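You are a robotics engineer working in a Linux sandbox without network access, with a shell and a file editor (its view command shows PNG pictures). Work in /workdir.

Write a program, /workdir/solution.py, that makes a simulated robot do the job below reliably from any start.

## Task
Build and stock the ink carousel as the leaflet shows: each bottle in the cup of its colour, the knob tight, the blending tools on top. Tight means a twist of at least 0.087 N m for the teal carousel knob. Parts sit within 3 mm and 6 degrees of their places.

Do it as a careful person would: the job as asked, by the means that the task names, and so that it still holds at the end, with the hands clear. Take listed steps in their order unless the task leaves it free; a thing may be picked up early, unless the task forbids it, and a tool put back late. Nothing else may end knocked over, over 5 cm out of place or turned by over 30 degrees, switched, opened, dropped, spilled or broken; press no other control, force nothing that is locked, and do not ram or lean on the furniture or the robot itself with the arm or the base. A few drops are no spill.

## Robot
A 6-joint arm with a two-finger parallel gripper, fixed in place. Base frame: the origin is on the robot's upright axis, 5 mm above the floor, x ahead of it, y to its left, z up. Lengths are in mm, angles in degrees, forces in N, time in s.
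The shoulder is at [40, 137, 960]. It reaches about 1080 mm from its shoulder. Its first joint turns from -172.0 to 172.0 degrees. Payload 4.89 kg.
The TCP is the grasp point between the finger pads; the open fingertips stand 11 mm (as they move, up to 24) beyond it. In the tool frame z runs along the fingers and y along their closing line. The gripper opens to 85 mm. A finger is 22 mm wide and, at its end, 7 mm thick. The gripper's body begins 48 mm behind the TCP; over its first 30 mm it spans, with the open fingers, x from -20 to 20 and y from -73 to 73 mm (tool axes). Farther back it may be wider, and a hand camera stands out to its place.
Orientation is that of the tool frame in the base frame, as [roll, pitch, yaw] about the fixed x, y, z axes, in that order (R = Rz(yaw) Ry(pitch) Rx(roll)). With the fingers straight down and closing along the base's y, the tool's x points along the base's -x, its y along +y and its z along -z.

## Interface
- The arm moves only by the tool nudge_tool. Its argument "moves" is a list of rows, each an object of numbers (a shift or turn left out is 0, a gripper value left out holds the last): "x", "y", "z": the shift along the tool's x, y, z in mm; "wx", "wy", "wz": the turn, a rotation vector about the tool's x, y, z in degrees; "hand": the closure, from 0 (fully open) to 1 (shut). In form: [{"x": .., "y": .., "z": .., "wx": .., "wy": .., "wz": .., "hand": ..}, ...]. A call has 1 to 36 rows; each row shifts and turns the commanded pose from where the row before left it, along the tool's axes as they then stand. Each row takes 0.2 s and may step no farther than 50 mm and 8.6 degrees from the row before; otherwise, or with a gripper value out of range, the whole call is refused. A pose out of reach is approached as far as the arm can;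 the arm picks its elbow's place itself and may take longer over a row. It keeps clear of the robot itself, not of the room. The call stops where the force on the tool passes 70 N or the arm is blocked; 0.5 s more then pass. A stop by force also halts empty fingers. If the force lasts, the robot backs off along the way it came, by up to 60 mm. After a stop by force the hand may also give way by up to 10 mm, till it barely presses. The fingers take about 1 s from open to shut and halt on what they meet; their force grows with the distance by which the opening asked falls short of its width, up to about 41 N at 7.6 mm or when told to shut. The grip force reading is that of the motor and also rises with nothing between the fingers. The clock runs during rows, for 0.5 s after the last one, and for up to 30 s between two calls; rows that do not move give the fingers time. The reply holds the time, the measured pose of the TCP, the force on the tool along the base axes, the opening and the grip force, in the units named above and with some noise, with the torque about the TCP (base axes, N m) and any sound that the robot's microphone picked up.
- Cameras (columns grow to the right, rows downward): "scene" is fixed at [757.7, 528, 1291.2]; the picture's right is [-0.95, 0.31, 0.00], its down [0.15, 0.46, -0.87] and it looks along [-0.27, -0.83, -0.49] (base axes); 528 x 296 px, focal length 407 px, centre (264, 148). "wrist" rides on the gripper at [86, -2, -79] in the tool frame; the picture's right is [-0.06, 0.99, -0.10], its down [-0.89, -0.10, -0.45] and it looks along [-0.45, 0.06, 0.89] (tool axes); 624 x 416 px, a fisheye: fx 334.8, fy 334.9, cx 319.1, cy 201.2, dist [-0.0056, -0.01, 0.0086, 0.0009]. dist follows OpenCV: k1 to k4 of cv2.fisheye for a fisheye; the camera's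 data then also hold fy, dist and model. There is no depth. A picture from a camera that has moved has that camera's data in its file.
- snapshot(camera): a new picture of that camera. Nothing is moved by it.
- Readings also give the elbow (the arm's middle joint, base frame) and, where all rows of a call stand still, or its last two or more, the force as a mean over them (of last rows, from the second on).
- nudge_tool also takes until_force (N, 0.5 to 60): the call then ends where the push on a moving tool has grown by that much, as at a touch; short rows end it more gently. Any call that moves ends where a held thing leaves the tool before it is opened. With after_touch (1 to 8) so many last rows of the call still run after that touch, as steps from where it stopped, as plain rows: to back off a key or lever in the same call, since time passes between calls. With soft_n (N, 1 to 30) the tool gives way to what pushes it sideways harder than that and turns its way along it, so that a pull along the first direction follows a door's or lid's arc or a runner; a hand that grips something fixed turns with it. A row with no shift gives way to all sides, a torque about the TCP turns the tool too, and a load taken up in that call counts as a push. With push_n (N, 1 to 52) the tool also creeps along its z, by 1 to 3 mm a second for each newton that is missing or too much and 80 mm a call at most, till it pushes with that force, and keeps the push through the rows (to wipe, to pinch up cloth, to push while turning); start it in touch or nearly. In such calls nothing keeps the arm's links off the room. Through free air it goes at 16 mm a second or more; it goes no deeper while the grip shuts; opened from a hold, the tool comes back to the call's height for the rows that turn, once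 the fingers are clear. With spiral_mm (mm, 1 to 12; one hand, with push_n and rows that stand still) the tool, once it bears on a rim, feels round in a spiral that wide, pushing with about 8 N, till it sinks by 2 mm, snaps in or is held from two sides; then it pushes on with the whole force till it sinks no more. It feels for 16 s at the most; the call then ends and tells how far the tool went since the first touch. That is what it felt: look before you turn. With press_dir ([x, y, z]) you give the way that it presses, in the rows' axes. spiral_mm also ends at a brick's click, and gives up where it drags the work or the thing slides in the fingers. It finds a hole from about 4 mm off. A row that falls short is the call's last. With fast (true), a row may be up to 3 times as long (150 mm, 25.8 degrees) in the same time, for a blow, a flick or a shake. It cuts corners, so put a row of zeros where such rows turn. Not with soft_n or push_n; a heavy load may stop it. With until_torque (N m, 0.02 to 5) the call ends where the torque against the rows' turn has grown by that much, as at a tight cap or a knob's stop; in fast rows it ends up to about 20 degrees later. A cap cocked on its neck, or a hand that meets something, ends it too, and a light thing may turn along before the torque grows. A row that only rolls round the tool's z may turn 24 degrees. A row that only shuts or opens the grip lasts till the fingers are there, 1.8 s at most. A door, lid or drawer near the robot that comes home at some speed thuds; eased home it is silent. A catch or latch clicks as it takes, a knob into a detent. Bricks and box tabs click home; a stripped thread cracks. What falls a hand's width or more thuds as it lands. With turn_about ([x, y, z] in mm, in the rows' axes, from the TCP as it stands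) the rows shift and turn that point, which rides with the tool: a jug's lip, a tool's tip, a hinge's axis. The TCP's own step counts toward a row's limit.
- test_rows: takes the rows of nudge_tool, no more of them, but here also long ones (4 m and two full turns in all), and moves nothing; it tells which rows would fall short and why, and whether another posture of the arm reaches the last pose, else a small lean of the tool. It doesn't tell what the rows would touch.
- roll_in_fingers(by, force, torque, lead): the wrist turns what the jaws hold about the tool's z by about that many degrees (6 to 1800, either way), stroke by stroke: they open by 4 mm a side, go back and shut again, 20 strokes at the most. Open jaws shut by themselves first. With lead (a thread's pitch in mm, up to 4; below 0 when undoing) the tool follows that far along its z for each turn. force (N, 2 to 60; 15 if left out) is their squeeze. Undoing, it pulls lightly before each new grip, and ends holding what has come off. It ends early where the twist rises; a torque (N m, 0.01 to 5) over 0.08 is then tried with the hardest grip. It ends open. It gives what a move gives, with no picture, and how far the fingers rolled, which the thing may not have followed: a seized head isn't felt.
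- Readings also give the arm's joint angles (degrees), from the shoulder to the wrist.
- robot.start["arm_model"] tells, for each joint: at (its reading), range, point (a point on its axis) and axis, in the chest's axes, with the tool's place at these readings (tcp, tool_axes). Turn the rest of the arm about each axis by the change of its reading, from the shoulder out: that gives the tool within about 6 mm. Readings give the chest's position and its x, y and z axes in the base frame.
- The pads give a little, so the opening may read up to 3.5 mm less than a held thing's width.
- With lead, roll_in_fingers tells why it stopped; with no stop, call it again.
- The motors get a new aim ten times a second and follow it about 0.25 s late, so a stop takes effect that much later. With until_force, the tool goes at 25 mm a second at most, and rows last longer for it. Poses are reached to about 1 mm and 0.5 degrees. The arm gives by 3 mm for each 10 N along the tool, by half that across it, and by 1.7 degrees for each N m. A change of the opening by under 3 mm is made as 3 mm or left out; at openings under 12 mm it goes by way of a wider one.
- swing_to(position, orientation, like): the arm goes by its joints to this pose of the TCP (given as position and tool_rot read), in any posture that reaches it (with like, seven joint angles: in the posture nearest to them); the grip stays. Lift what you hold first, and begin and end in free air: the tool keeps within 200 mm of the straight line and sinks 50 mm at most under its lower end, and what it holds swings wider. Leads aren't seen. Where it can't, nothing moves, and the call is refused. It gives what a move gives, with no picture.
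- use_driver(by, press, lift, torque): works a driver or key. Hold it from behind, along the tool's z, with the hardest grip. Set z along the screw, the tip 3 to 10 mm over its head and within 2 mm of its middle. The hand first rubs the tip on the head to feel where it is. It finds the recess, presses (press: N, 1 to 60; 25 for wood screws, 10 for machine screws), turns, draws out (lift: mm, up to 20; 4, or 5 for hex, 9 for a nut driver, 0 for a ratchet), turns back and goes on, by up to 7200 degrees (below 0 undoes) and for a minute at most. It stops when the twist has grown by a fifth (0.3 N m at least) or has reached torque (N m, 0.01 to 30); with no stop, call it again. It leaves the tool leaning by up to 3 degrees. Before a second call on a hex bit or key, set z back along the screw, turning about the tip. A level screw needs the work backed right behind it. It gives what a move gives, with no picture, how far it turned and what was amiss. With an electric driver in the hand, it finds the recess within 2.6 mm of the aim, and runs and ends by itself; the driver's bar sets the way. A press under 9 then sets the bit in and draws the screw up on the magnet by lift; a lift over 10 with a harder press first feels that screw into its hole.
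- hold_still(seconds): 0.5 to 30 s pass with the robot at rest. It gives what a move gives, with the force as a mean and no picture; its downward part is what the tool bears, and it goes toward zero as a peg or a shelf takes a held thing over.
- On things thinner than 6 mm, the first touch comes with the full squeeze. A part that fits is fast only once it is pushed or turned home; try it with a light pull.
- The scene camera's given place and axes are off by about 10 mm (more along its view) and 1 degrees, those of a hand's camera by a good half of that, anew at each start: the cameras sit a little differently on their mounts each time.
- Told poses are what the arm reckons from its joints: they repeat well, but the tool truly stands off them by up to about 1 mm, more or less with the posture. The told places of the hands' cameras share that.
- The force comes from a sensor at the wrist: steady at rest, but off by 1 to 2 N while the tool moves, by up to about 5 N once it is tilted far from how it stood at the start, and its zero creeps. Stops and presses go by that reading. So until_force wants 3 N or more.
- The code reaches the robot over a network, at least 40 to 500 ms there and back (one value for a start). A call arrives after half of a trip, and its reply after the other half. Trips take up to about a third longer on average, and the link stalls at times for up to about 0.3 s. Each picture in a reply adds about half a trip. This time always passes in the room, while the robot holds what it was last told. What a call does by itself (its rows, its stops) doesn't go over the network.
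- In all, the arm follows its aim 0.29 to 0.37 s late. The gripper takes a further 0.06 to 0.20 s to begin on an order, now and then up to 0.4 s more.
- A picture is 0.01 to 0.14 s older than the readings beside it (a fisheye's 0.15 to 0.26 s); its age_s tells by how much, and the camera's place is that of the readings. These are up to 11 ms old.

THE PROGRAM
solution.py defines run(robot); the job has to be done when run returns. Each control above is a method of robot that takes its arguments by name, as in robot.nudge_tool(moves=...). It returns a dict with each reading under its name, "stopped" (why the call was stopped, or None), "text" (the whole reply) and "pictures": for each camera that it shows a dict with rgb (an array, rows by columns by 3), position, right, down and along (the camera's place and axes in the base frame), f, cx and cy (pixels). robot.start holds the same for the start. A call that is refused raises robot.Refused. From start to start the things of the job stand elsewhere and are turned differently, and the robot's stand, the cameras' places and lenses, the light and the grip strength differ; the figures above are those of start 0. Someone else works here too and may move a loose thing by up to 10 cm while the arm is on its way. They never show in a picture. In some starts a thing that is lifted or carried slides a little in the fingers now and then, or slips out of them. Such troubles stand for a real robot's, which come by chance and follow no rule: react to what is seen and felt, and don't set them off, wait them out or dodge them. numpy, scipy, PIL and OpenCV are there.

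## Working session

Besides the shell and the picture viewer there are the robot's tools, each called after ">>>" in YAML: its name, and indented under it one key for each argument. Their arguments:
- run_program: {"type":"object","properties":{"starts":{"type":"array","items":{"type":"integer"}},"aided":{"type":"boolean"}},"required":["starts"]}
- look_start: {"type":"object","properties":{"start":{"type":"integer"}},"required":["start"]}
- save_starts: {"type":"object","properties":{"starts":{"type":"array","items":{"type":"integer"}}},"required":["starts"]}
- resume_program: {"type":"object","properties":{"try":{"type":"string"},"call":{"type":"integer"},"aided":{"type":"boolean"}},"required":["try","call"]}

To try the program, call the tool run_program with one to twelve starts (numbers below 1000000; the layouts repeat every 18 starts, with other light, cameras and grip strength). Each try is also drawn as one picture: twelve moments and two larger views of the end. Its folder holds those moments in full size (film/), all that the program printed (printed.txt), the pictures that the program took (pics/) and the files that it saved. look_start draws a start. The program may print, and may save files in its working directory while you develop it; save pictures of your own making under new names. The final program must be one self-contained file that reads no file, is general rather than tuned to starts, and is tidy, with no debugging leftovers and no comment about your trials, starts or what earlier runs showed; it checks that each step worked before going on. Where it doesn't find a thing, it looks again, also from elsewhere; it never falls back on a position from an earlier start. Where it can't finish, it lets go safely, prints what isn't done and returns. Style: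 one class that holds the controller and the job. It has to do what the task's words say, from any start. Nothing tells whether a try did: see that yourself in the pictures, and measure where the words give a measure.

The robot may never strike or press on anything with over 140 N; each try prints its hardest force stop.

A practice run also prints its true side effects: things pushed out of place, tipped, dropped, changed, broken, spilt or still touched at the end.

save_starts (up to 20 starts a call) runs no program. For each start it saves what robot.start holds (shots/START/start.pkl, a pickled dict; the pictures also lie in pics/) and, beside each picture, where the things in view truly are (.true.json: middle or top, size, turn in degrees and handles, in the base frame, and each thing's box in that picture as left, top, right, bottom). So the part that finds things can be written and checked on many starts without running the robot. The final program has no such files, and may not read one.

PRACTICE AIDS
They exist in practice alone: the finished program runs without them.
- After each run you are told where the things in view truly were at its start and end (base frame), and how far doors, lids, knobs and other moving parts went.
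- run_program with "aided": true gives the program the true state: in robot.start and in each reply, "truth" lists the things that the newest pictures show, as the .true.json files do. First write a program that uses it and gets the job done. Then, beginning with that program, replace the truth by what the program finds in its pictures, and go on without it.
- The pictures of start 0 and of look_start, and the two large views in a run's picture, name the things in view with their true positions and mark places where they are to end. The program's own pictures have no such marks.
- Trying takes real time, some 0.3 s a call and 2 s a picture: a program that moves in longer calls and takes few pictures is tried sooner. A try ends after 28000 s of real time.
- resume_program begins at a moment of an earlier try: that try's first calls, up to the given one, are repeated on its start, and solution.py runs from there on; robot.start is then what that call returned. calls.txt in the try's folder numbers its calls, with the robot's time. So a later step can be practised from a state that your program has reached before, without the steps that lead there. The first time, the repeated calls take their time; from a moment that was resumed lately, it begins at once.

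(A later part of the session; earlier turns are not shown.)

```bash
cd /workdir && ls && ls runs | tail -20 && wc -l src/*.py
```

```text
base.py
build.py
c1.py
cal0.npy
devbase.py
geo.py
m1.py
m2.py
m3.py
meas.py
mont.py
off.py
pics
runs
shots
solution.py
src
start0
survey_collect.py
t1.py
t2.py
t3.py
t4.py
t5.py
t6.py
v
008_start17
009_start0
010_start0
011_start0
012_start0
013_start0
014_start0
015_start0
016_start0
017_start19
017_start20
017_start21
017_start25
017_start27
017_start28
017_start31
017_start32
018_start0
018_start21
018_start25
  125 src/00_head.py
   94 src/10_motion.py
  425 src/20_vision.py
  248 src/30_survey.py
  174 src/40_plan.py
  237 src/50_job.py
   59 src/dev.py
   16 src/dev_survey.py
 1378 total
```

```bash
cd /workdir && cat src/00_head.py src/10_motion.py
```

```text
"""Builds and stocks the ink carousel.

Every part is a solid of revolution (the trays carry a circle of cups as well). The wrist camera
finds the parts by their outlines; each one is looked at again before it is gripped, while it is
held and after it is set down. Lengths are in mm, angles in degrees, forces in N.
"""
from types import SimpleNamespace as Record

import cv2
import numpy as np
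from scipy.optimize import least_squares, linear_sum_assignment
from scipy.spatial import ConvexHull
from scipy.spatial.distance import cdist
from scipy.spatial.transform import Rotation

UP = np.array([0.0, 0.0, 1.0])
STILL = {'x': 0.0}

# The robot.
FIRST_AXIS = np.array([60.0, 0.0, 960.0])
UPPER_ARM, FOREARM, WRIST_OFFSET, WRIST_LINK, TOOL_LENGTH = 425.0, 392.0, 134.0, 100.0, 242.0
FULL_OPENING = 85.2
LAST_AZIMUTH = -82.0    # farther clockwise the raised arm comes close to its own mast
LINK_RADIUS = 60.0
HAND_BOXES = (((-20, -30, -80), (20, 30, -48)), ((-30, -38, -100), (30, 38, -80)), ((-38, -38, -150), (38, 38, -100)),
              ((-55, -25, -125), (-30, 25, -88)), ((64, -18, -120), (99, 18, -86)), ((38, -18, -142), (90, 18, -112)))
CAMERA_IN_TOOL = np.array([81.0, 0.0, -77.0])

# The search.
TABLE_HEIGHTS = np.arange(716.0, 765.0, 6.0)
WORKSPACE = ((-350, -1150), (1150, 600))     # corners of the area that is searched for parts
RANGES, BEARINGS = 440, 1200                 # cells of the polar grid that a view is searched on

# Half sections at nominal size, from the bottom round to the top: radius, height, and the material
# of the face that begins there. Sharp corners and changes of material show as lines.
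SECTIONS = {
    'foot': [(0, 0, 'dark'), (68, 0, 'dark'), (68, 11, 'dark'), (12, 16, 'dark'), (5, 16, 'steel'),
             (5, 160, 'steel'), (4, 160, 'steel'), (4, 172, 'steel'), (0, 172, '')],
    'large tray': [(5.4, 0, 'white'), (85, 0, 'white'), (85, 5, 'white'), (12.8, 5, 'white'),
                   (12.8, 36, 'white'), (5.4, 36, 'bore'), (5.4, 0, '')],
    'small tray': [(5.4, 0, 'white'), (66, 0, 'white'), (66, 5, 'white'), (12.8, 5, 'white'),
                   (12.8, 28, 'white'), (5.4, 28, 'bore'), (5.4, 0, '')],
    'ring': [(5.7, 0, 'brass'), (17, 0, 'brass'), (17, 9, 'brass'), (5.7, 9, 'bore'), (5.7, 0, '')],
    'spacer': [(5.4, 0, 'black'), (13, 0, 'black'), (13, 62, 'black'), (5.4, 62, 'bore'), (5.4, 0, '')],
    'knob': [(0, 0, 'teal'), (14.2, 0, 'teal'), (14.2, 13.5, 'teal'), (12.5, 16.5, 'teal'),
             (9, 19.2, 'teal'), (4.5, 20.7, 'teal'), (0, 21, '')],
    'bottle': [(0, 0, 'ink'), (11.5, 0, 'ink'), (12.5, 1.5, 'ink'), (12.5, 33, 'shoulder'),
               (12.5, 36, 'shoulder'), (11.5, 40, 'shoulder'), (9.5, 42.8, 'shoulder'), (7, 44.3, 'neck'),
               (8.2, 49, 'neck'), (8.5, 56.5, 'black'), (8.3, 60, 'black'), (7, 61.3, 'black'),
               (4, 62.3, 'black'), (3.1, 70.5, 'black'), (2, 72, 'black'), (0, 72, '')],
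    'tool': [(0, 0, 'foam'), (15.5, 0, 'foam'), (16, 4, 'wood'), (17.6, 4, 'wood'), (17.6, 13, 'wood'),
             (16.3, 15, 'wood'), (7.5, 15, 'wood'), (5.3, 23, 'wood'), (4.7, 30, 'wood'), (5.2, 38, 'wood'),
             (7.5, 48, 'wood'), (10, 57, 'wood'), (11.2, 63, 'wood'), (10.9, 68, 'wood'), (8.8, 73, 'wood'),
             (4.5, 75.8, 'wood'), (0, 76.5, '')],
}
# The cups of a tray: count, radius of their circle, inner and outer radius, height of floor and rim.
CUPS = {'large tray': (10, 66.4, 13.3, 16.5, 5, 16.2), 'small tray': (4, 42.3, 18.8, 22.2, 5, 13.2)}
KIT = {'foot': 1, 'large tray': 1, 'small tray': 1, 'spacer': 1, 'tool': 4, 'bottle': 10, 'ring': 2, 'knob': 1}
LEAST_SUPPORT = 0.3
# Colours are logarithms against the table's: lightness, red against green, yellow against blue.
# For each kind: its chief material, that material's usual colour, and how far it may stray.
LOOKS = {'foot': ('dark', (-0.85, 0.03, 0.02), (0.65, 0.3, 0.3)),
         'large tray': ('white', (-0.05, 0.04, 0.06), (0.7, 0.3, 0.3)),
         'small tray': ('white', (0.0, 0.04, 0.06), (0.7, 0.3, 0.3)),
         'spacer': ('black', (-1.05, 0.01, 0.0), (0.65, 0.25, 0.25)),
         'tool': ('wood', (-0.25, 0.22, 0.53), (0.7, 0.25, 0.4)),
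         'bottle': ('black', (-1.1, 0.03, 0.04), (0.7, 0.35, 0.35)),
         'ring': ('brass', (-0.35, 0.22, 0.95), (1.1, 0.35, 0.65)),
         'knob': ('teal', (-0.5, -0.58, -0.32), (0.8, 0.42, 0.35))}
INKS = {'pink': (-0.08, 0.45, 0.03), 'purple': (-0.31, 0.27, -0.3), 'blue': (-0.3, -0.18, -0.47),
        'teal': (-0.29, -0.51, -0.25), 'green': (-0.36, -0.32, 0.27), 'yellow': (-0.16, 0.11, 0.75),
        'orange': (-0.28, 0.42, 0.65), 'red': (-0.39, 0.65, 0.36), 'grey': (-0.16, 0.03, 0.04),
        'brown': (-0.45, 0.23, 0.32)}     # in the leaflet's order

# Where a standing part is gripped: height, how far below that the fingers may reach, width, squeeze.
GRIPS = {'ring': (5.2, 3.8, 34, 7), 'large tray': (25, 12, 25.6, 12), 'small tray': (21, 6.3, 25.6, 12),
         'spacer': (55, 6, 26, 7), 'bottle': (52, 6.5, 16.6, 6.5), 'tool': (64, 8, 22.2, 7), 'knob': (8, 6, 27.6, 7)}
# The same for a part that has toppled: place along its axis, and width.
TOPPLED_GRIPS = {'ring': (4.5, 34), 'spacer': (36, 26), 'bottle': (28, 25), 'tool': (63, 22.2), 'knob': (9, 27.6)}
TOPPLED_TILTS = {'ring': (90,), 'spacer': (90,), 'bottle': (90,), 'tool': (97,), 'knob': (90, 180)}
GRIP_PLAY, RELEASE_PLAY = 14.0, 8.0     # how much wider than the part the fingers stand
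WORST_COST = 90.0
PITCHES = (0, 15, 27, 37, 47, -22, -36)
THREAD_PITCH = 1.25
TIGHT = 0.2     # N m: well over what is asked, and under what turns the loaded foot on the table


def unit(v):
    return v / np.maximum(np.linalg.norm(v, axis=-1, keepdims=True), 1e-9)


def turn(vector):
    """The rotation matrix of a rotation vector in degrees."""
    return Rotation.from_rotvec(vector, degrees=True).as_matrix()


def wrap(angle):
    return (angle + 180) % 360 - 180


def polar(radius, azimuth, height=0.0):
    return turn(UP * azimuth)[:, 0] * radius + UP * height


def azimuth_of(point):
    return np.degrees(np.arctan2(point[1], point[0]))


def pointing(heading, pitch=0.0):
    """The tool with its fingers down, tipped toward the heading by the pitch; the camera trails behind."""
    return turn(UP * heading) @ np.diag([-1.0, 1.0, -1.0]) @ turn([0, -pitch, 0])


def placed(part, base, rot=None):
    """A copy of a part at another pose."""
    return Record(**{**vars(part), 'base': base, 'rot': part.rot if rot is None else rot})


def sample(image, points):
    """The image's values at points (last axis: column, row), interpolated."""
    flat = np.asarray(points, np.float32).reshape(-1, 2)
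    padded = np.resize(flat, (len(flat) // 256 + 1, 256, 2))
    values = cv2.remap(image, padded, None, cv2.INTER_LINEAR).reshape((-1,) + image.shape[2:])
    return values[:len(flat)].reshape(np.shape(points)[:-1] + image.shape[2:])


class CarouselBuilder:
    """The controller and the job."""

    def __init__(self, robot):
        self.robot = robot
        self.shapes = {kind: self.build_shape(kind) for kind in SECTIONS}
        self.mount = np.zeros(6)    # the wrist camera's shift and turn from its told place
        self.scale = 1.0            # the kit's size against nominal
        self.table = float(np.mean(TABLE_HEIGHTS))
        self.parts = []
        self.held = self.in_hand = None
        self.read(robot.start)

    # ---------------------------------------------------------------- the arm

    def read(self, reply):
        self.position = np.array(reply['position'], float)
        self.rot = Rotation.from_euler('xyz', reply['tool_rot'], degrees=True).as_matrix()
        self.opening = reply['grip_width']
        self.reply = reply
        if self.held is not None:
            self.held.base, self.held.rot = self.position + self.rot @ self.in_hand[0], self.rot @ self.in_hand[1]

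    def nudge(self, rows, **options):
        """Runs rows; tells whether all of them were carried out."""
        for first in range(0, len(rows), 36):
            self.read(self.robot.nudge_tool(moves=rows[first:first + 36], **options))
            if self.reply['stopped'] or 'out of reach' in self.reply['text']:
                return False
        return True

    @staticmethod
    def posture(position, rot):
        """The arm's chain of joints for a tool pose, with its first and last joint angle and its spare reach."""
        wrist = position - rot[:, 2] * TOOL_LENGTH
        x, y = wrist[:2] - FIRST_AXIS[:2]
        swing = np.arctan2(y, x) - np.arcsin(min(WRIST_OFFSET / np.hypot(x, y), 1))
        side = np.array([-np.sin(swing), np.cos(swing), 0])
        link = unit(np.cross(rot[:, 2], side))
        knuckle = wrist - link * WRIST_LINK
        forearm = knuckle - side * WRIST_OFFSET
        span = forearm - FIRST_AXIS
        length = min(np.linalg.norm(span), UPPER_ARM + FOREARM)
        ahead = (length ** 2 + UPPER_ARM ** 2 - FOREARM ** 2) / (2 * length)
        elbow = FIRST_AXIS + unit(span) * ahead + np.cross(unit(span), side) * np.sqrt(max(UPPER_ARM ** 2 - ahead ** 2, 0))
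        return Record(chain=np.array([wrist, knuckle, forearm, elbow]), swing=np.degrees(swing),
                      roll=np.degrees(np.arctan2(link @ rot[:, 1], -link @ rot[:, 0])),
                      spare=UPPER_ARM + FOREARM - np.linalg.norm(span))

    def attitude(self, position, rot):
        """A tool orientation as heading (the one that the last joint allows) and lean about the tool's x and y."""
        lean = Rotation.align_vectors([[0, 0, 1]], [-rot[2]])[0]
        level = rot @ lean.inv().as_matrix()
        swing = self.posture(position, rot).swing
        heading = np.degrees(np.arctan2(-level[1, 0], -level[0, 0]))
        return np.r_[swing + wrap(heading - swing), lean.as_rotvec(degrees=True)[:2]]

    def rows_through(self, poses, step=45.0, angle=8.0):
        """The rows that lead from the present pose through the given ones."""
        rows, position, rot = [], self.position, self.rot
        for goal, goal_rot in poses:
            begin, end = np.r_[position, self.attitude(position, rot)], np.r_[goal, self.attitude(goal, goal_rot)]
            change = end - begin
            count = max(np.linalg.norm(change[:3]) / step, (abs(change[3]) + np.linalg.norm(change[4:])) / angle)
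            for state in np.linspace(begin, end, int(count) + 2)[1:]:
                next_rot = pointing(state[3]) @ turn([state[4], state[5], 0])
                row = np.r_[(state[:3] - position) @ rot, Rotation.from_matrix(rot.T @ next_rot).as_rotvec(degrees=True)]
                rows.append(dict(zip(('x', 'y', 'z', 'wx', 'wy', 'wz'), map(float, row))))
                position, rot = state[:3], next_rot
        return rows

    def reachable(self, poses):
        """Whether the arm can follow the way through these poses."""
        for coarseness in (1, 1.5, 2.2, 3.3, 5):
            rows = self.rows_through(poses, 60 * coarseness, 20 * coarseness)
            if len(rows) <= 36:
                try:
                    return 'every row is in reach' in self.robot.test_rows(moves=rows)['text']
                except self.robot.Refused:
                    break
        return False

    def move(self, poses, step=45.0, **options):
        """Moves through poses and comes to rest; tells whether it got there."""
        return self.nudge(self.rows_through(poses, step) + [STILL, STILL], **options)

    def set_opening(self, width):
        self.nudge([{'hand': float(np.clip(1 - width / FULL_OPENING, 0, 1))}, STILL, STILL])

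    def snap(self):
        return self.make_view(self.robot.snapshot(camera='wrist')['pictures']['wrist'],
                              self.position, self.rot, self.opening)
```

```bash
cd /workdir && cat src/20_vision.py
```

```text
    # ---------------------------------------------------------------- shapes

    @staticmethod
    def lathe(section, centre):
        """Faces and edges of the solid that a half section sweeps out about an upright axis."""
        corners = np.array([c[:2] for c in section], float)
        points, materials = [], []
        for a, b, corner in zip(corners, corners[1:], section):
            count = int(np.ceil(np.linalg.norm(b - a) / 5))
            points += list(np.linspace(a, b, count, endpoint=False))
            materials += [corner[2]] * count
        points, materials = np.array(points + [corners[-1]]), np.array(materials)
        count = int(24 + points[:, 0].max())
        step = 2 * np.pi / count

        def sweep(rz, shift=0.0):
            a = (np.arange(count) + shift) * step
            return np.stack([np.outer(rz[:, 0], np.cos(a)), np.outer(rz[:, 0], np.sin(a)),
                             np.outer(rz[:, 1], np.ones(count))], -1).reshape(-1, 3)

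        start, run = points[:-1], np.diff(points, axis=0)
        middle, normal = start + run / 2, unit(run[:, ::-1] * [1, -1])
        before = np.roll(normal, 1, axis=0)
        line = ((normal * before).sum(1) < 0.3) & ((run * before).sum(1) < 0)
        line |= (materials != np.roll(materials, 1)) & (materials != 'shoulder')
        return dict(
            face=sweep(middle) + centre, normal=sweep(normal), material=np.repeat(materials, count),
            area=np.repeat(np.linalg.norm(run, axis=1) * middle[:, 0] * step, count),
            edge=np.r_[sweep(start), sweep(middle, 0.5)] + centre,
            along=np.r_[np.cross(UP, sweep(start)) * step, sweep(run, 0.5)],
            left=np.r_[sweep(before), sweep(normal)], right=np.r_[sweep(normal), sweep(normal, 1)],
            line=np.r_[np.repeat(line, count), np.zeros(len(run) * count, bool)])

    def build_shape(self, kind):
        """A kind's mesh, with a map of the distance to its section (four cells to the mm)."""
        section = SECTIONS[kind]
        pieces = [self.lathe(section, 0.0)]
        if kind in CUPS:
            count, circle, inner, outer, floor, rim = CUPS[kind]
            for i in range(count):
                cup = [(r, z, 'cup %d' % i) for r, z in
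                       ((inner, floor), (outer, floor), (outer, rim), (inner, rim), (inner, floor))]
                pieces.append(self.lathe(cup, turn(UP * 360 * i / count)[:, 0] * circle))
        shape = Record(**{key: np.concatenate([p[key] for p in pieces]) for key in pieces[0]})
        corners = np.array([c[:2] for c in section], float)
        shape.radius, shape.height = corners.max(0)
        solid = np.zeros((int(shape.height + 80) * 4, int(shape.radius + 40) * 4), np.uint8)
        cv2.fillPoly(solid, [np.round((corners + [0, 40]) * 4).astype(np.int32)], 1)
        shape.distance = (cv2.distanceTransform(1 - solid, cv2.DIST_L2, 5)
                          - cv2.distanceTransform(solid, cv2.DIST_L2, 5)) / 4
        return shape

    def distance(self, part, points):
        """How far points are from a part: below 0 inside it, and about 40 mm at most."""
        local = (points - part.base) @ part.rot / self.scale
        radius, z = np.hypot(local[..., 0], local[..., 1]), local[..., 2]
        table = self.shapes[part.kind].distance
        gap = table[np.clip((z + 40) * 4 + 0.5, 0, table.shape[0] - 1).astype(int),
                    np.minimum(radius * 4 + 0.5, table.shape[1] - 1).astype(int)]
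        if part.kind in CUPS:
            count, circle, inner, outer, _, rim = CUPS[part.kind]
            half = np.pi / count
            angle = (np.arctan2(local[..., 1], local[..., 0]) + half) % (2 * half) - half
            off = np.hypot(radius * np.cos(angle) - circle, radius * np.sin(angle))
            gap = np.minimum(gap, np.maximum(np.maximum(inner - off, off - outer), np.maximum(z - rim, -z)))
        return gap * self.scale

    def middle(self, part):
        return part.base + part.rot[:, 2] * self.shapes[part.kind].height * self.scale / 2

    # ---------------------------------------------------------------- camera

    def make_view(self, picture, position, rot, opening):
        """A wrist picture with the pose that it was taken from."""
        view = Record(rgb=np.asarray(picture['rgb']), told_position=np.array(picture['position'], float),
                      told_axes=np.array([picture[k] for k in ('right', 'down', 'along')], float).T,
                      focal=np.array([picture['f'], picture['fy']]), dist=picture['dist'],
                      centre=np.array([picture['cx'], picture['cy']]), tool=(position, rot, opening))
        view.smooth = cv2.GaussianBlur(view.rgb.astype(np.float32), (0, 0), 0.7)
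        self.mount_view(view)
        return view

    def mount_view(self, view):
        """Applies the measured camera mount to a view and masks the hand in it."""
        view.eye, view.axes = self.camera(view, self.mount)
        position, rot, opening = view.tool
        free = np.ones(view.rgb.shape[:2], np.uint8)
        for low, high in self.finger_boxes(opening):
            corners = self.box_points(low, high, 12) @ rot.T + position
            cv2.fillConvexPoly(free, cv2.convexHull(self.project(view, corners).astype(np.int32)), 0)
        view.free = cv2.erode(free, np.ones((7, 7), np.uint8), borderValue=0).astype(np.float32)

    @staticmethod
    def camera(view, mount):
        return view.told_position + view.told_axes @ mount[:3], view.told_axes @ turn(mount[3:])

    @staticmethod
    def distortion(view, angle):
        return np.polyval(list(view.dist)[::-1] + [1.0], angle ** 2)

    def project(self, view, points, mount=None):
        eye, axes = (view.eye, view.axes) if mount is None else self.camera(view, mount)
        local = (points - eye) @ axes
        angle = np.arctan2(np.hypot(local[..., 0], local[..., 1]), local[..., 2])[..., None]
        return view.centre + view.focal * unit(local[..., :2]) * angle * self.distortion(view, angle)

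    def rays(self, view, pixels):
        """Directions of pixels, in the camera's axes."""
        flat = (pixels - view.centre) / view.focal
        angle = seen = np.linalg.norm(flat, axis=-1, keepdims=True)
        for _ in range(6):
            angle = seen / self.distortion(view, angle)
        return np.concatenate([unit(flat) * np.sin(angle), np.cos(angle)], -1)

    def calibrate_by_features(self, views):
        """Finds how the camera sits on its bracket from features that several views share."""
        sift = cv2.SIFT_create(1200, contrastThreshold=0.02, enable_precise_upscale=True)
        found = [sift.detectAndCompute(cv2.cvtColor(v.rgb, cv2.COLOR_RGB2GRAY), v.free.astype(np.uint8))
                 for v in views]
        pairs = []
        for i, (points_i, looks_i) in enumerate(found):
            for j, (points_j, looks_j) in enumerate(found[:i]):
                if min(len(points_i), len(points_j)) > 1 and 40 < np.linalg.norm(views[i].eye - views[j].eye) < 500:
                    pairs += [(i, j) + points_i[a.queryIdx].pt + points_j[a.trainIdx].pt
                              for a, b in cv2.BFMatcher().knnMatch(looks_i, looks_j, k=2)
                              if a.distance < 0.7 * b.distance and points_i[a.queryIdx].size < 8]
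        if len(pairs) < 50:
            raise RuntimeError('the pictures show too little to calibrate the camera')
        pairs = np.array(pairs)
        first, second = pairs[:, :2].astype(int).T
        rays = self.rays(views[0], pairs[:, 2:4]), self.rays(views[0], pairs[:, 4:6])

        def misses(mount):
            eyes, axes = map(np.array, zip(*[self.camera(v, mount) for v in views]))
            u, v = np.einsum('nij,nj->ni', axes[first], rays[0]), np.einsum('nij,nj->ni', axes[second], rays[1])
            plane_u, plane_v = np.cross(eyes[first] - eyes[second], u), np.cross(eyes[first] - eyes[second], v)
            return views[0].focal[0] * (plane_u * v).sum(1) / np.sqrt((plane_u ** 2 + plane_v ** 2).sum(1))

        for limit in (15, 5, 2, 1.2):
            keep = abs(misses(self.mount)) < limit
            self.mount = least_squares(lambda m: misses(m)[keep], self.mount, loss='cauchy', f_scale=limit / 4).x
        for view in views:
            self.mount_view(view)

    # ---------------------------------------------------------------- outlines

    def unhidden(self, points, eye, parts):
        """Which of the points no part hides from the eye."""
        rays, clear = unit(eye - points), np.ones(len(points), bool)
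        for part in parts:
            shape = self.shapes[part.kind]
            size = np.hypot(shape.radius, shape.height / 2) * self.scale
            offset = self.middle(part) - points
            nearest = (offset * rays).sum(1)
            half = np.sqrt(np.maximum(size ** 2 - (offset ** 2).sum(1) + nearest ** 2, 0))
            hit = np.flatnonzero(clear & (half > 0) & (nearest + half > 0))
            begin, end = np.maximum(nearest - half, 0.6)[hit, None], (nearest + half)[hit, None]
            steps = begin + (end - begin) * np.linspace(0, 1, int(16 + size / 3)) ** 1.5
            clear[hit] = (self.distance(part, points[hit, None] + rays[hit, None] * steps[..., None]) > -0.6).all(1)
        return clear

    def outline(self, part, eye, others=()):
        """The lines of a part that show from the eye: points, and the stretch of line that each stands for."""
        shape = self.shapes[part.kind]
        sight = (eye - part.base) @ part.rot / self.scale - shape.edge
        left, right = (sight * shape.left).sum(1) > 0, (sight * shape.right).sum(1) > 0
        chosen = (left != right) | (left & shape.line)
        points = shape.edge[chosen] @ part.rot.T * self.scale + part.base
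        keep = self.unhidden(points, eye, [part, *others])
        return points[keep], shape.along[chosen][keep] @ part.rot.T * self.scale

    def outline_in(self, part, view, others=()):
        """The outline's points within a view, with their pixels, normals and lengths there."""
        points, along = self.outline(part, view.eye, others)
        pixels = self.project(view, points)
        run = (self.project(view, points + along * 0.01) - pixels) * 100
        length = np.linalg.norm(run, axis=1)
        keep = (sample(view.free, pixels) > 0.9) & (length > 0.05)
        return points[keep], pixels[keep], unit(run[keep, ::-1] * [1, -1]), length[keep]

    @staticmethod
    def edge_field(image):
        """Edge direction (as twice its angle) times a strength that levels off at 1, in two channels."""
        level = np.log(image + 40)
        gx, gy = cv2.Sobel(level, -1, 1, 0, scale=1 / 8), cv2.Sobel(level, -1, 0, 1, scale=1 / 8)
        xx, yy, xy = (gx * gx).sum(2), (gy * gy).sum(2), (gx * gy).sum(2)
        return np.dstack([xx - yy, 2 * xy]) / (xx + yy + 0.045 ** 2)[..., None]

    def support(self, part, views, others=()):
        """How well edges in the views follow the part's outline (0 to 1), and the outline's length in pixels."""
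        total = length = 0.0
        for view in views:
            if not hasattr(view, 'edges'):
                view.edges = self.edge_field(view.smooth)
            _, pixels, normal, lengths = self.outline_in(part, view, others)
            field = sample(view.edges, pixels)
            x, y = normal.T
            total += ((field[:, 0] * (x * x - y * y) + field[:, 1] * 2 * x * y) * lengths).sum()
            length += lengths.sum()
        return total / (length + 10), length

    def match_edges(self, part, view, reach, others=()):
        """Pairs outline points with edges of the view that lie about `reach` pixels off at most."""
        points, pixels, normal, length = self.outline_in(part, view, others)
        offsets = np.arange(-2.5 * reach - 1.5, 2.5 * reach + 1.6, 0.25)
        line = pixels[:, None] + normal[:, None] * offsets[:, None]
        side = (normal[:, ::-1] * [1, -1])[:, None]
        colour = sum(sample(view.smooth, line + k * side) for k in (-1, 0, 1)) / 3
        light = colour ** 2 / (2 * colour.mean(1, keepdims=True) + 1)
        slope = np.linalg.norm(light[:, 6:] - light[:, :-6], axis=2)
        offsets, middle = offsets[4:-4], slope[:, 1:-1]
        merit = ((middle > slope[:, :-2]) & (middle >= slope[:, 2:]) & (middle > 6)) * np.sqrt(middle)
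        best = (merit * np.exp(-0.5 * (offsets / reach) ** 2)).argmax(1)
        strength = merit[np.arange(len(best)), best] ** 2
        weight = np.sqrt(np.minimum(length, 6) / 3 * strength / (strength + 20))
        return (points - part.base) @ part.rot / self.scale, pixels + normal * offsets[best, None], normal, weight

    @staticmethod
    def soften(misses, scale):
        """Residuals whose squares add up to a Cauchy loss."""
        return np.sign(misses) * scale * np.sqrt(np.log1p((misses / scale) ** 2))

    def fit(self, group, views, freedom, others=(), reaches=(3, 2, 1.3, 1), pivot=None):
        """Copies of a group of parts, moved as one so that their outlines lie on the views' edges.

        Each row of `freedom` is a motion they may make (shift, turn about the pivot), as large as is likely.
        """
        pivot = self.middle(group[0]) if pivot is None else pivot

        def moved(x):
            motion = x @ freedom
            rot = turn(motion[3:])
            return [placed(part, pivot + rot @ (part.base - pivot) + motion[:3], rot @ part.rot) for part in group]

        def residuals(x):
            now, rows = moved(x), [x * 1.5]
            for i, view, (local, pixels, normal, weight) in matches:
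                seen = self.project(view, local @ now[i].rot.T * self.scale + now[i].base)
                rows.append(weight * self.soften(((seen - pixels) * normal).sum(1), reach / 2))
            return np.concatenate(rows)

        x = np.zeros(len(freedom))
        for reach in reaches:
            parts = moved(x)
            matches = [(i, view, self.match_edges(part, view, reach, [*parts[:i], *parts[i + 1:], *others]))
                       for i, part in enumerate(parts) for view in views]
            x = least_squares(residuals, x, method='lm', max_nfev=6 * (len(x) + 1)).x
        return moved(x)

    @staticmethod
    def on_table(shift=10.0, yaw=False, rise=0.0):
        """The motions of a part that stays on its support, whose height may be in doubt by `rise`."""
        freedom = np.diag([shift, shift, rise, 0, 0, shift * yaw])
        return freedom[freedom.any(1)]

    def calibrate_by_parts(self, views, parts, reaches):
        """Adjusts the camera mount, table height, size of the kit and places of standing parts together."""
        yawing = np.array([part.kind in CUPS for part in parts])

        def residuals(x):
            rows = [x[:3] / 4, x[3:6] * 3, x[6:] / 100]
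            dx, dy, yaw = x[8:].reshape(-1, 3).T
            bases = np.array([part.base for part in parts]) + np.c_[dx, dy, np.full(len(dx), x[6])]
            for view, (owner, offsets, pixels, normal, weight) in matches:
                offsets = offsets + np.cross(UP, offsets) * np.radians(yaw * yawing)[owner, None]
                seen = self.project(view, bases[owner] + offsets * (self.scale + x[7] / 100), self.mount + x[:6])
                rows.append(weight * self.soften(((seen - pixels) * normal).sum(1), reach / 2))
            return np.concatenate(rows)

        for reach in reaches:
            matches = []
            for view in views:
                found = []
                for i, part in enumerate(parts):
                    if self.sees(view, part.base):
                        local, *rest = self.match_edges(part, view, reach)
                        found.append((np.full(len(local), i), local @ part.rot.T, *rest))
                if found:
                    matches.append((view, [np.concatenate(column) for column in zip(*found)]))
            x = least_squares(residuals, np.zeros(8 + 3 * len(parts)), method='lm',
                              max_nfev=4 * (9 + 3 * len(parts))).x
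            self.mount, self.table, self.scale = self.mount + x[:6], self.table + x[6], self.scale + x[7] / 100
            for part, (dx, dy, yaw) in zip(parts, x[8:].reshape(-1, 3)):
                part.base, part.rot = part.base + [dx, dy, x[6]], turn(UP * yaw) @ part.rot
            for view in views:
                self.mount_view(view)

    def sees(self, view, point):
        """Whether a point shows in the view, and not at a glancing angle."""
        return unit(view.eye - point)[2] > 0.55 and sample(view.free, self.project(view, point)[None])[0] > 0.5

    # ---------------------------------------------------------------- searching the table

    def polar_edges(self, view):
        """The view's edges on the table's plane, by distance and bearing from the spot below the camera.

        Entry [d, b] holds the whole circle at distance d, beginning at bearing b.
        """
        if getattr(view, 'polar_height', None) != self.table:
            view.cell = (view.eye[2] - self.table) / 360
            x, y = np.meshgrid(*[np.arange(-RANGES, RANGES + 1, 8) * view.cell] * 2)
            pixels = self.project(view, np.dstack([x + view.eye[0], y + view.eye[1], np.full(x.shape, self.table)]))
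            pixels = sample(pixels.astype(np.float32), np.dstack(np.meshgrid(*[np.arange(2 * RANGES) / 8] * 2)))
            plan = self.edge_field(sample(view.smooth, pixels)) * sample(view.free, pixels)[..., None]
            bearing = np.exp(2j * np.pi * np.arange(BEARINGS) / BEARINGS).astype(np.complex64)
            spots = np.arange(RANGES)[:, None] * bearing
            field = sample(cv2.GaussianBlur(plan, (0, 0), 0.8), np.dstack([spots.real, spots.imag]) + RANGES)
            field = np.tile((field[..., 0] + 1j * field[..., 1]) / bearing ** 2, 2)
            view.polar = np.lib.stride_tricks.sliding_window_view(field, BEARINGS, axis=1)
            view.polar_height = self.table
        return view.polar

    def resting(self, kind, place, tilt=0.0, yaw=0.0):
        """A part that rests on the table with its middle over a place."""
        rot = turn(UP * yaw) @ turn([0, tilt, 0])
        shape = self.shapes[kind]
        base = np.r_[np.subtract(place[:2], rot[:2, 2] * shape.height * self.scale / 2),
                     self.table - (shape.edge @ rot[2]).min() * self.scale]
        return Record(kind=kind, name=kind, base=base, rot=rot, mounted=False, lost=False)

    def likeness_maps(self, kind, tilt, yaws, views, grid):
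        """For each yaw and each place of a grid, how well the views' edges fit a part that rests there."""
        total, weight = np.zeros((len(yaws),) + grid.shape, np.float32), np.zeros(grid.shape, np.float32)
        height = self.middle(self.resting(kind, (0, 0), tilt))[2]
        templates = {}
        for view in views:
            polar, drop = self.polar_edges(view), view.eye[2] - self.table
            scores = np.zeros((len(yaws), RANGES // 2, BEARINGS), np.float32)
            for k, yaw in enumerate(yaws):
                for row in range(RANGES // 2):
                    key = (k, round(row * view.cell / 6) * 12, round(drop / 20) * 20)
                    if key not in templates:
                        points, along = self.outline(self.resting(kind, (0, 0), tilt, yaw),
                                                     np.array([-key[1], 0, self.table + key[2]]))
                        seen = np.cumsum(np.linalg.norm(np.cross(along, [-key[1], 0, key[2]]), axis=1))
                        pick = np.searchsorted(seen / seen[-1], np.arange(0.5, 56) / 56)
                        templates[key] = np.array([points[pick], points[pick] + along[pick] / 10]).T
                    x, y, z = templates[key]
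                    spot, beside = ((x / view.cell + 2 * row + 1j * y / view.cell) * drop / (view.eye[2] - z)).T
                    if abs(spot).max() > RANGES - 1:
                        break
                    fits = -np.exp(-2j * np.angle((beside - spot) / spot)).astype(np.complex64) / len(spot)
                    scores[k, row] = (fits @ polar[np.round(abs(spot)).astype(int), np.round(
                        np.angle(spot) * BEARINGS / (2 * np.pi)).astype(int) % BEARINGS]).real
            place = grid - complex(*view.eye[:2])
            near = abs(place) < (row - 1) * 2 * view.cell
            place = place[near]
            pixels = self.project(view, np.c_[grid[near].real, grid[near].imag, np.full(len(place), height)])
            share = np.clip(sample(cv2.blur(view.free, (41, 41), borderType=0), pixels) * 3 - 2, 0, 1)
            where = np.c_[np.angle(place) / (2 * np.pi) % 1 * (BEARINGS - 1), abs(place) / (2 * view.cell)]
            found = np.array([sample(s, where) for s in scores])
            lead = np.round(np.degrees(np.angle(place)) / (yaws[1] if len(yaws) > 1 else 1)).astype(int)
            total[:, near] += share * np.take_along_axis(found, (np.arange(len(yaws))[:, None] - lead) % len(yaws), 0)
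            weight[near] += share
        return total / (weight + 0.3)

    def candidates(self, kind, views, count, others, tilt=0.0, around=None, span=170):
        """The places where the views' edges fit a part of this kind best, on the whole table or round a place."""
        low, high = WORKSPACE if around is None else (around[:2] - span, around[:2] + span)
        grid = np.arange(low[0], high[0], 2.0) + 1j * np.arange(low[1], high[1], 2.0)[:, None]
        if 0 < tilt < 180:
            yaws = np.arange(0, 360, 10.0)
        else:
            yaws = np.arange(12) * 30 / CUPS[kind][0] if kind in CUPS else [0.0]
        maps = self.likeness_maps(kind, tilt, yaws, views, grid)
        best, found = maps.max(0), []
        for other in others:
            best[abs(grid - complex(*self.middle(other)[:2])) < self.shapes[other.kind].radius * self.scale + 5] = 0
        while len(found) < count and best.max() > 0.05:
            row, column = np.unravel_index(best.argmax(), best.shape)
            place = grid[row, column]
            found.append(self.resting(kind, (place.real, place.imag), tilt, yaws[maps[:, row, column].argmax()]))
            found[-1].merit = float(best.max())
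            cv2.circle(best, (int(column), int(row)), 6, 0, -1)
        return found

    def colours(self, part, views, others=()):
        """The median colour of each of the part's materials."""
        shape = self.shapes[part.kind]
        faces, normals = shape.face @ part.rot.T * self.scale + part.base, shape.normal @ part.rot.T
        values, names = [np.zeros((0, 3))], [shape.material[:0]]
        for view in views:
            area = np.cumsum(shape.area * np.maximum((normals * unit(view.eye - faces)).sum(1) - 0.15, 0))
            pick = np.searchsorted(area / area[-1], np.linspace(0.001, 0.999, int(12 * shape.radius)))
            pixels = self.project(view, faces[pick])
            keep = self.unhidden(faces[pick], view.eye, [part, *others]) & (sample(view.free, pixels) > 0.9)
            values.append(np.log(sample(view.smooth, pixels[keep]) + 8) - self.table_colour(view, part))
            names.append(shape.material[pick][keep])
        values, names = np.concatenate(values), np.concatenate(names)
        values = values @ np.array([[1 / 3, 1, 0.5], [1 / 3, -1, 0.5], [1 / 3, 0, -1]])
        return {name: np.median(values[names == name], axis=0) for name in set(names)}

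    def table_colour(self, view, part):
        ring = np.exp(1j * np.arange(200) * 2.4) * (self.shapes[part.kind].radius + np.linspace(15, 90, 200))
        pixels = self.project(view, np.c_[ring.real + part.base[0], ring.imag + part.base[1], np.full(200, self.table)])
        values = np.log(sample(view.smooth, pixels[sample(view.free, pixels) > 0.9]) + 8)
        values = values[values.mean(1) > np.percentile(values.mean(1), 85) - 0.6]
        return np.median(values, axis=0)

    # ---------------------------------------------------------------- the hand's shape

    @staticmethod
    def fingertip(opening):
        """How far the fingertips stand beyond the TCP."""
        return float(np.interp(opening, (0, 26, 34, 43, 60, 75, 85), (24.3, 24, 23.3, 22.2, 18.8, 14.6, 10.8)))

    @staticmethod
    def box_points(low, high, spacing):
        """Points on the surface of a box."""
        axes = [np.linspace(a, b, int(np.ceil(abs(b - a) / spacing)) + 1) for a, b in zip(low, high)]
        points = np.stack(np.meshgrid(*axes), -1).reshape(-1, 3)
        return points[(np.isclose(points, low) | np.isclose(points, high)).any(1)]

    def finger_boxes(self, opening):
        """Boxes in the tool frame that cover both fingers and their linkage."""
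        tip, half = self.fingertip(opening), opening / 2
        boxes = [((-11, half, tip - 8), (11, half + 7.5, tip)),
                 ((-11, half, tip - 40), (11, half + 13, tip - 8)),
                 ((-11, half + 2, tip - 52), (11, half + 31, tip - 40)),
                 ((-20, half * 0.8 + 2, -55), (20, half + 13, tip - 45)),
                 ((-14, half + 10, -55), (14, max(half + 33, 48), tip - 52)),
                 ((-20, 8, -90), (20, max(half + 30, 66), -55))]
        return [(np.multiply(low, (1, side, 1)), np.multiply(high, (1, side, 1)))
                for low, high in boxes for side in (1, -1)]
```

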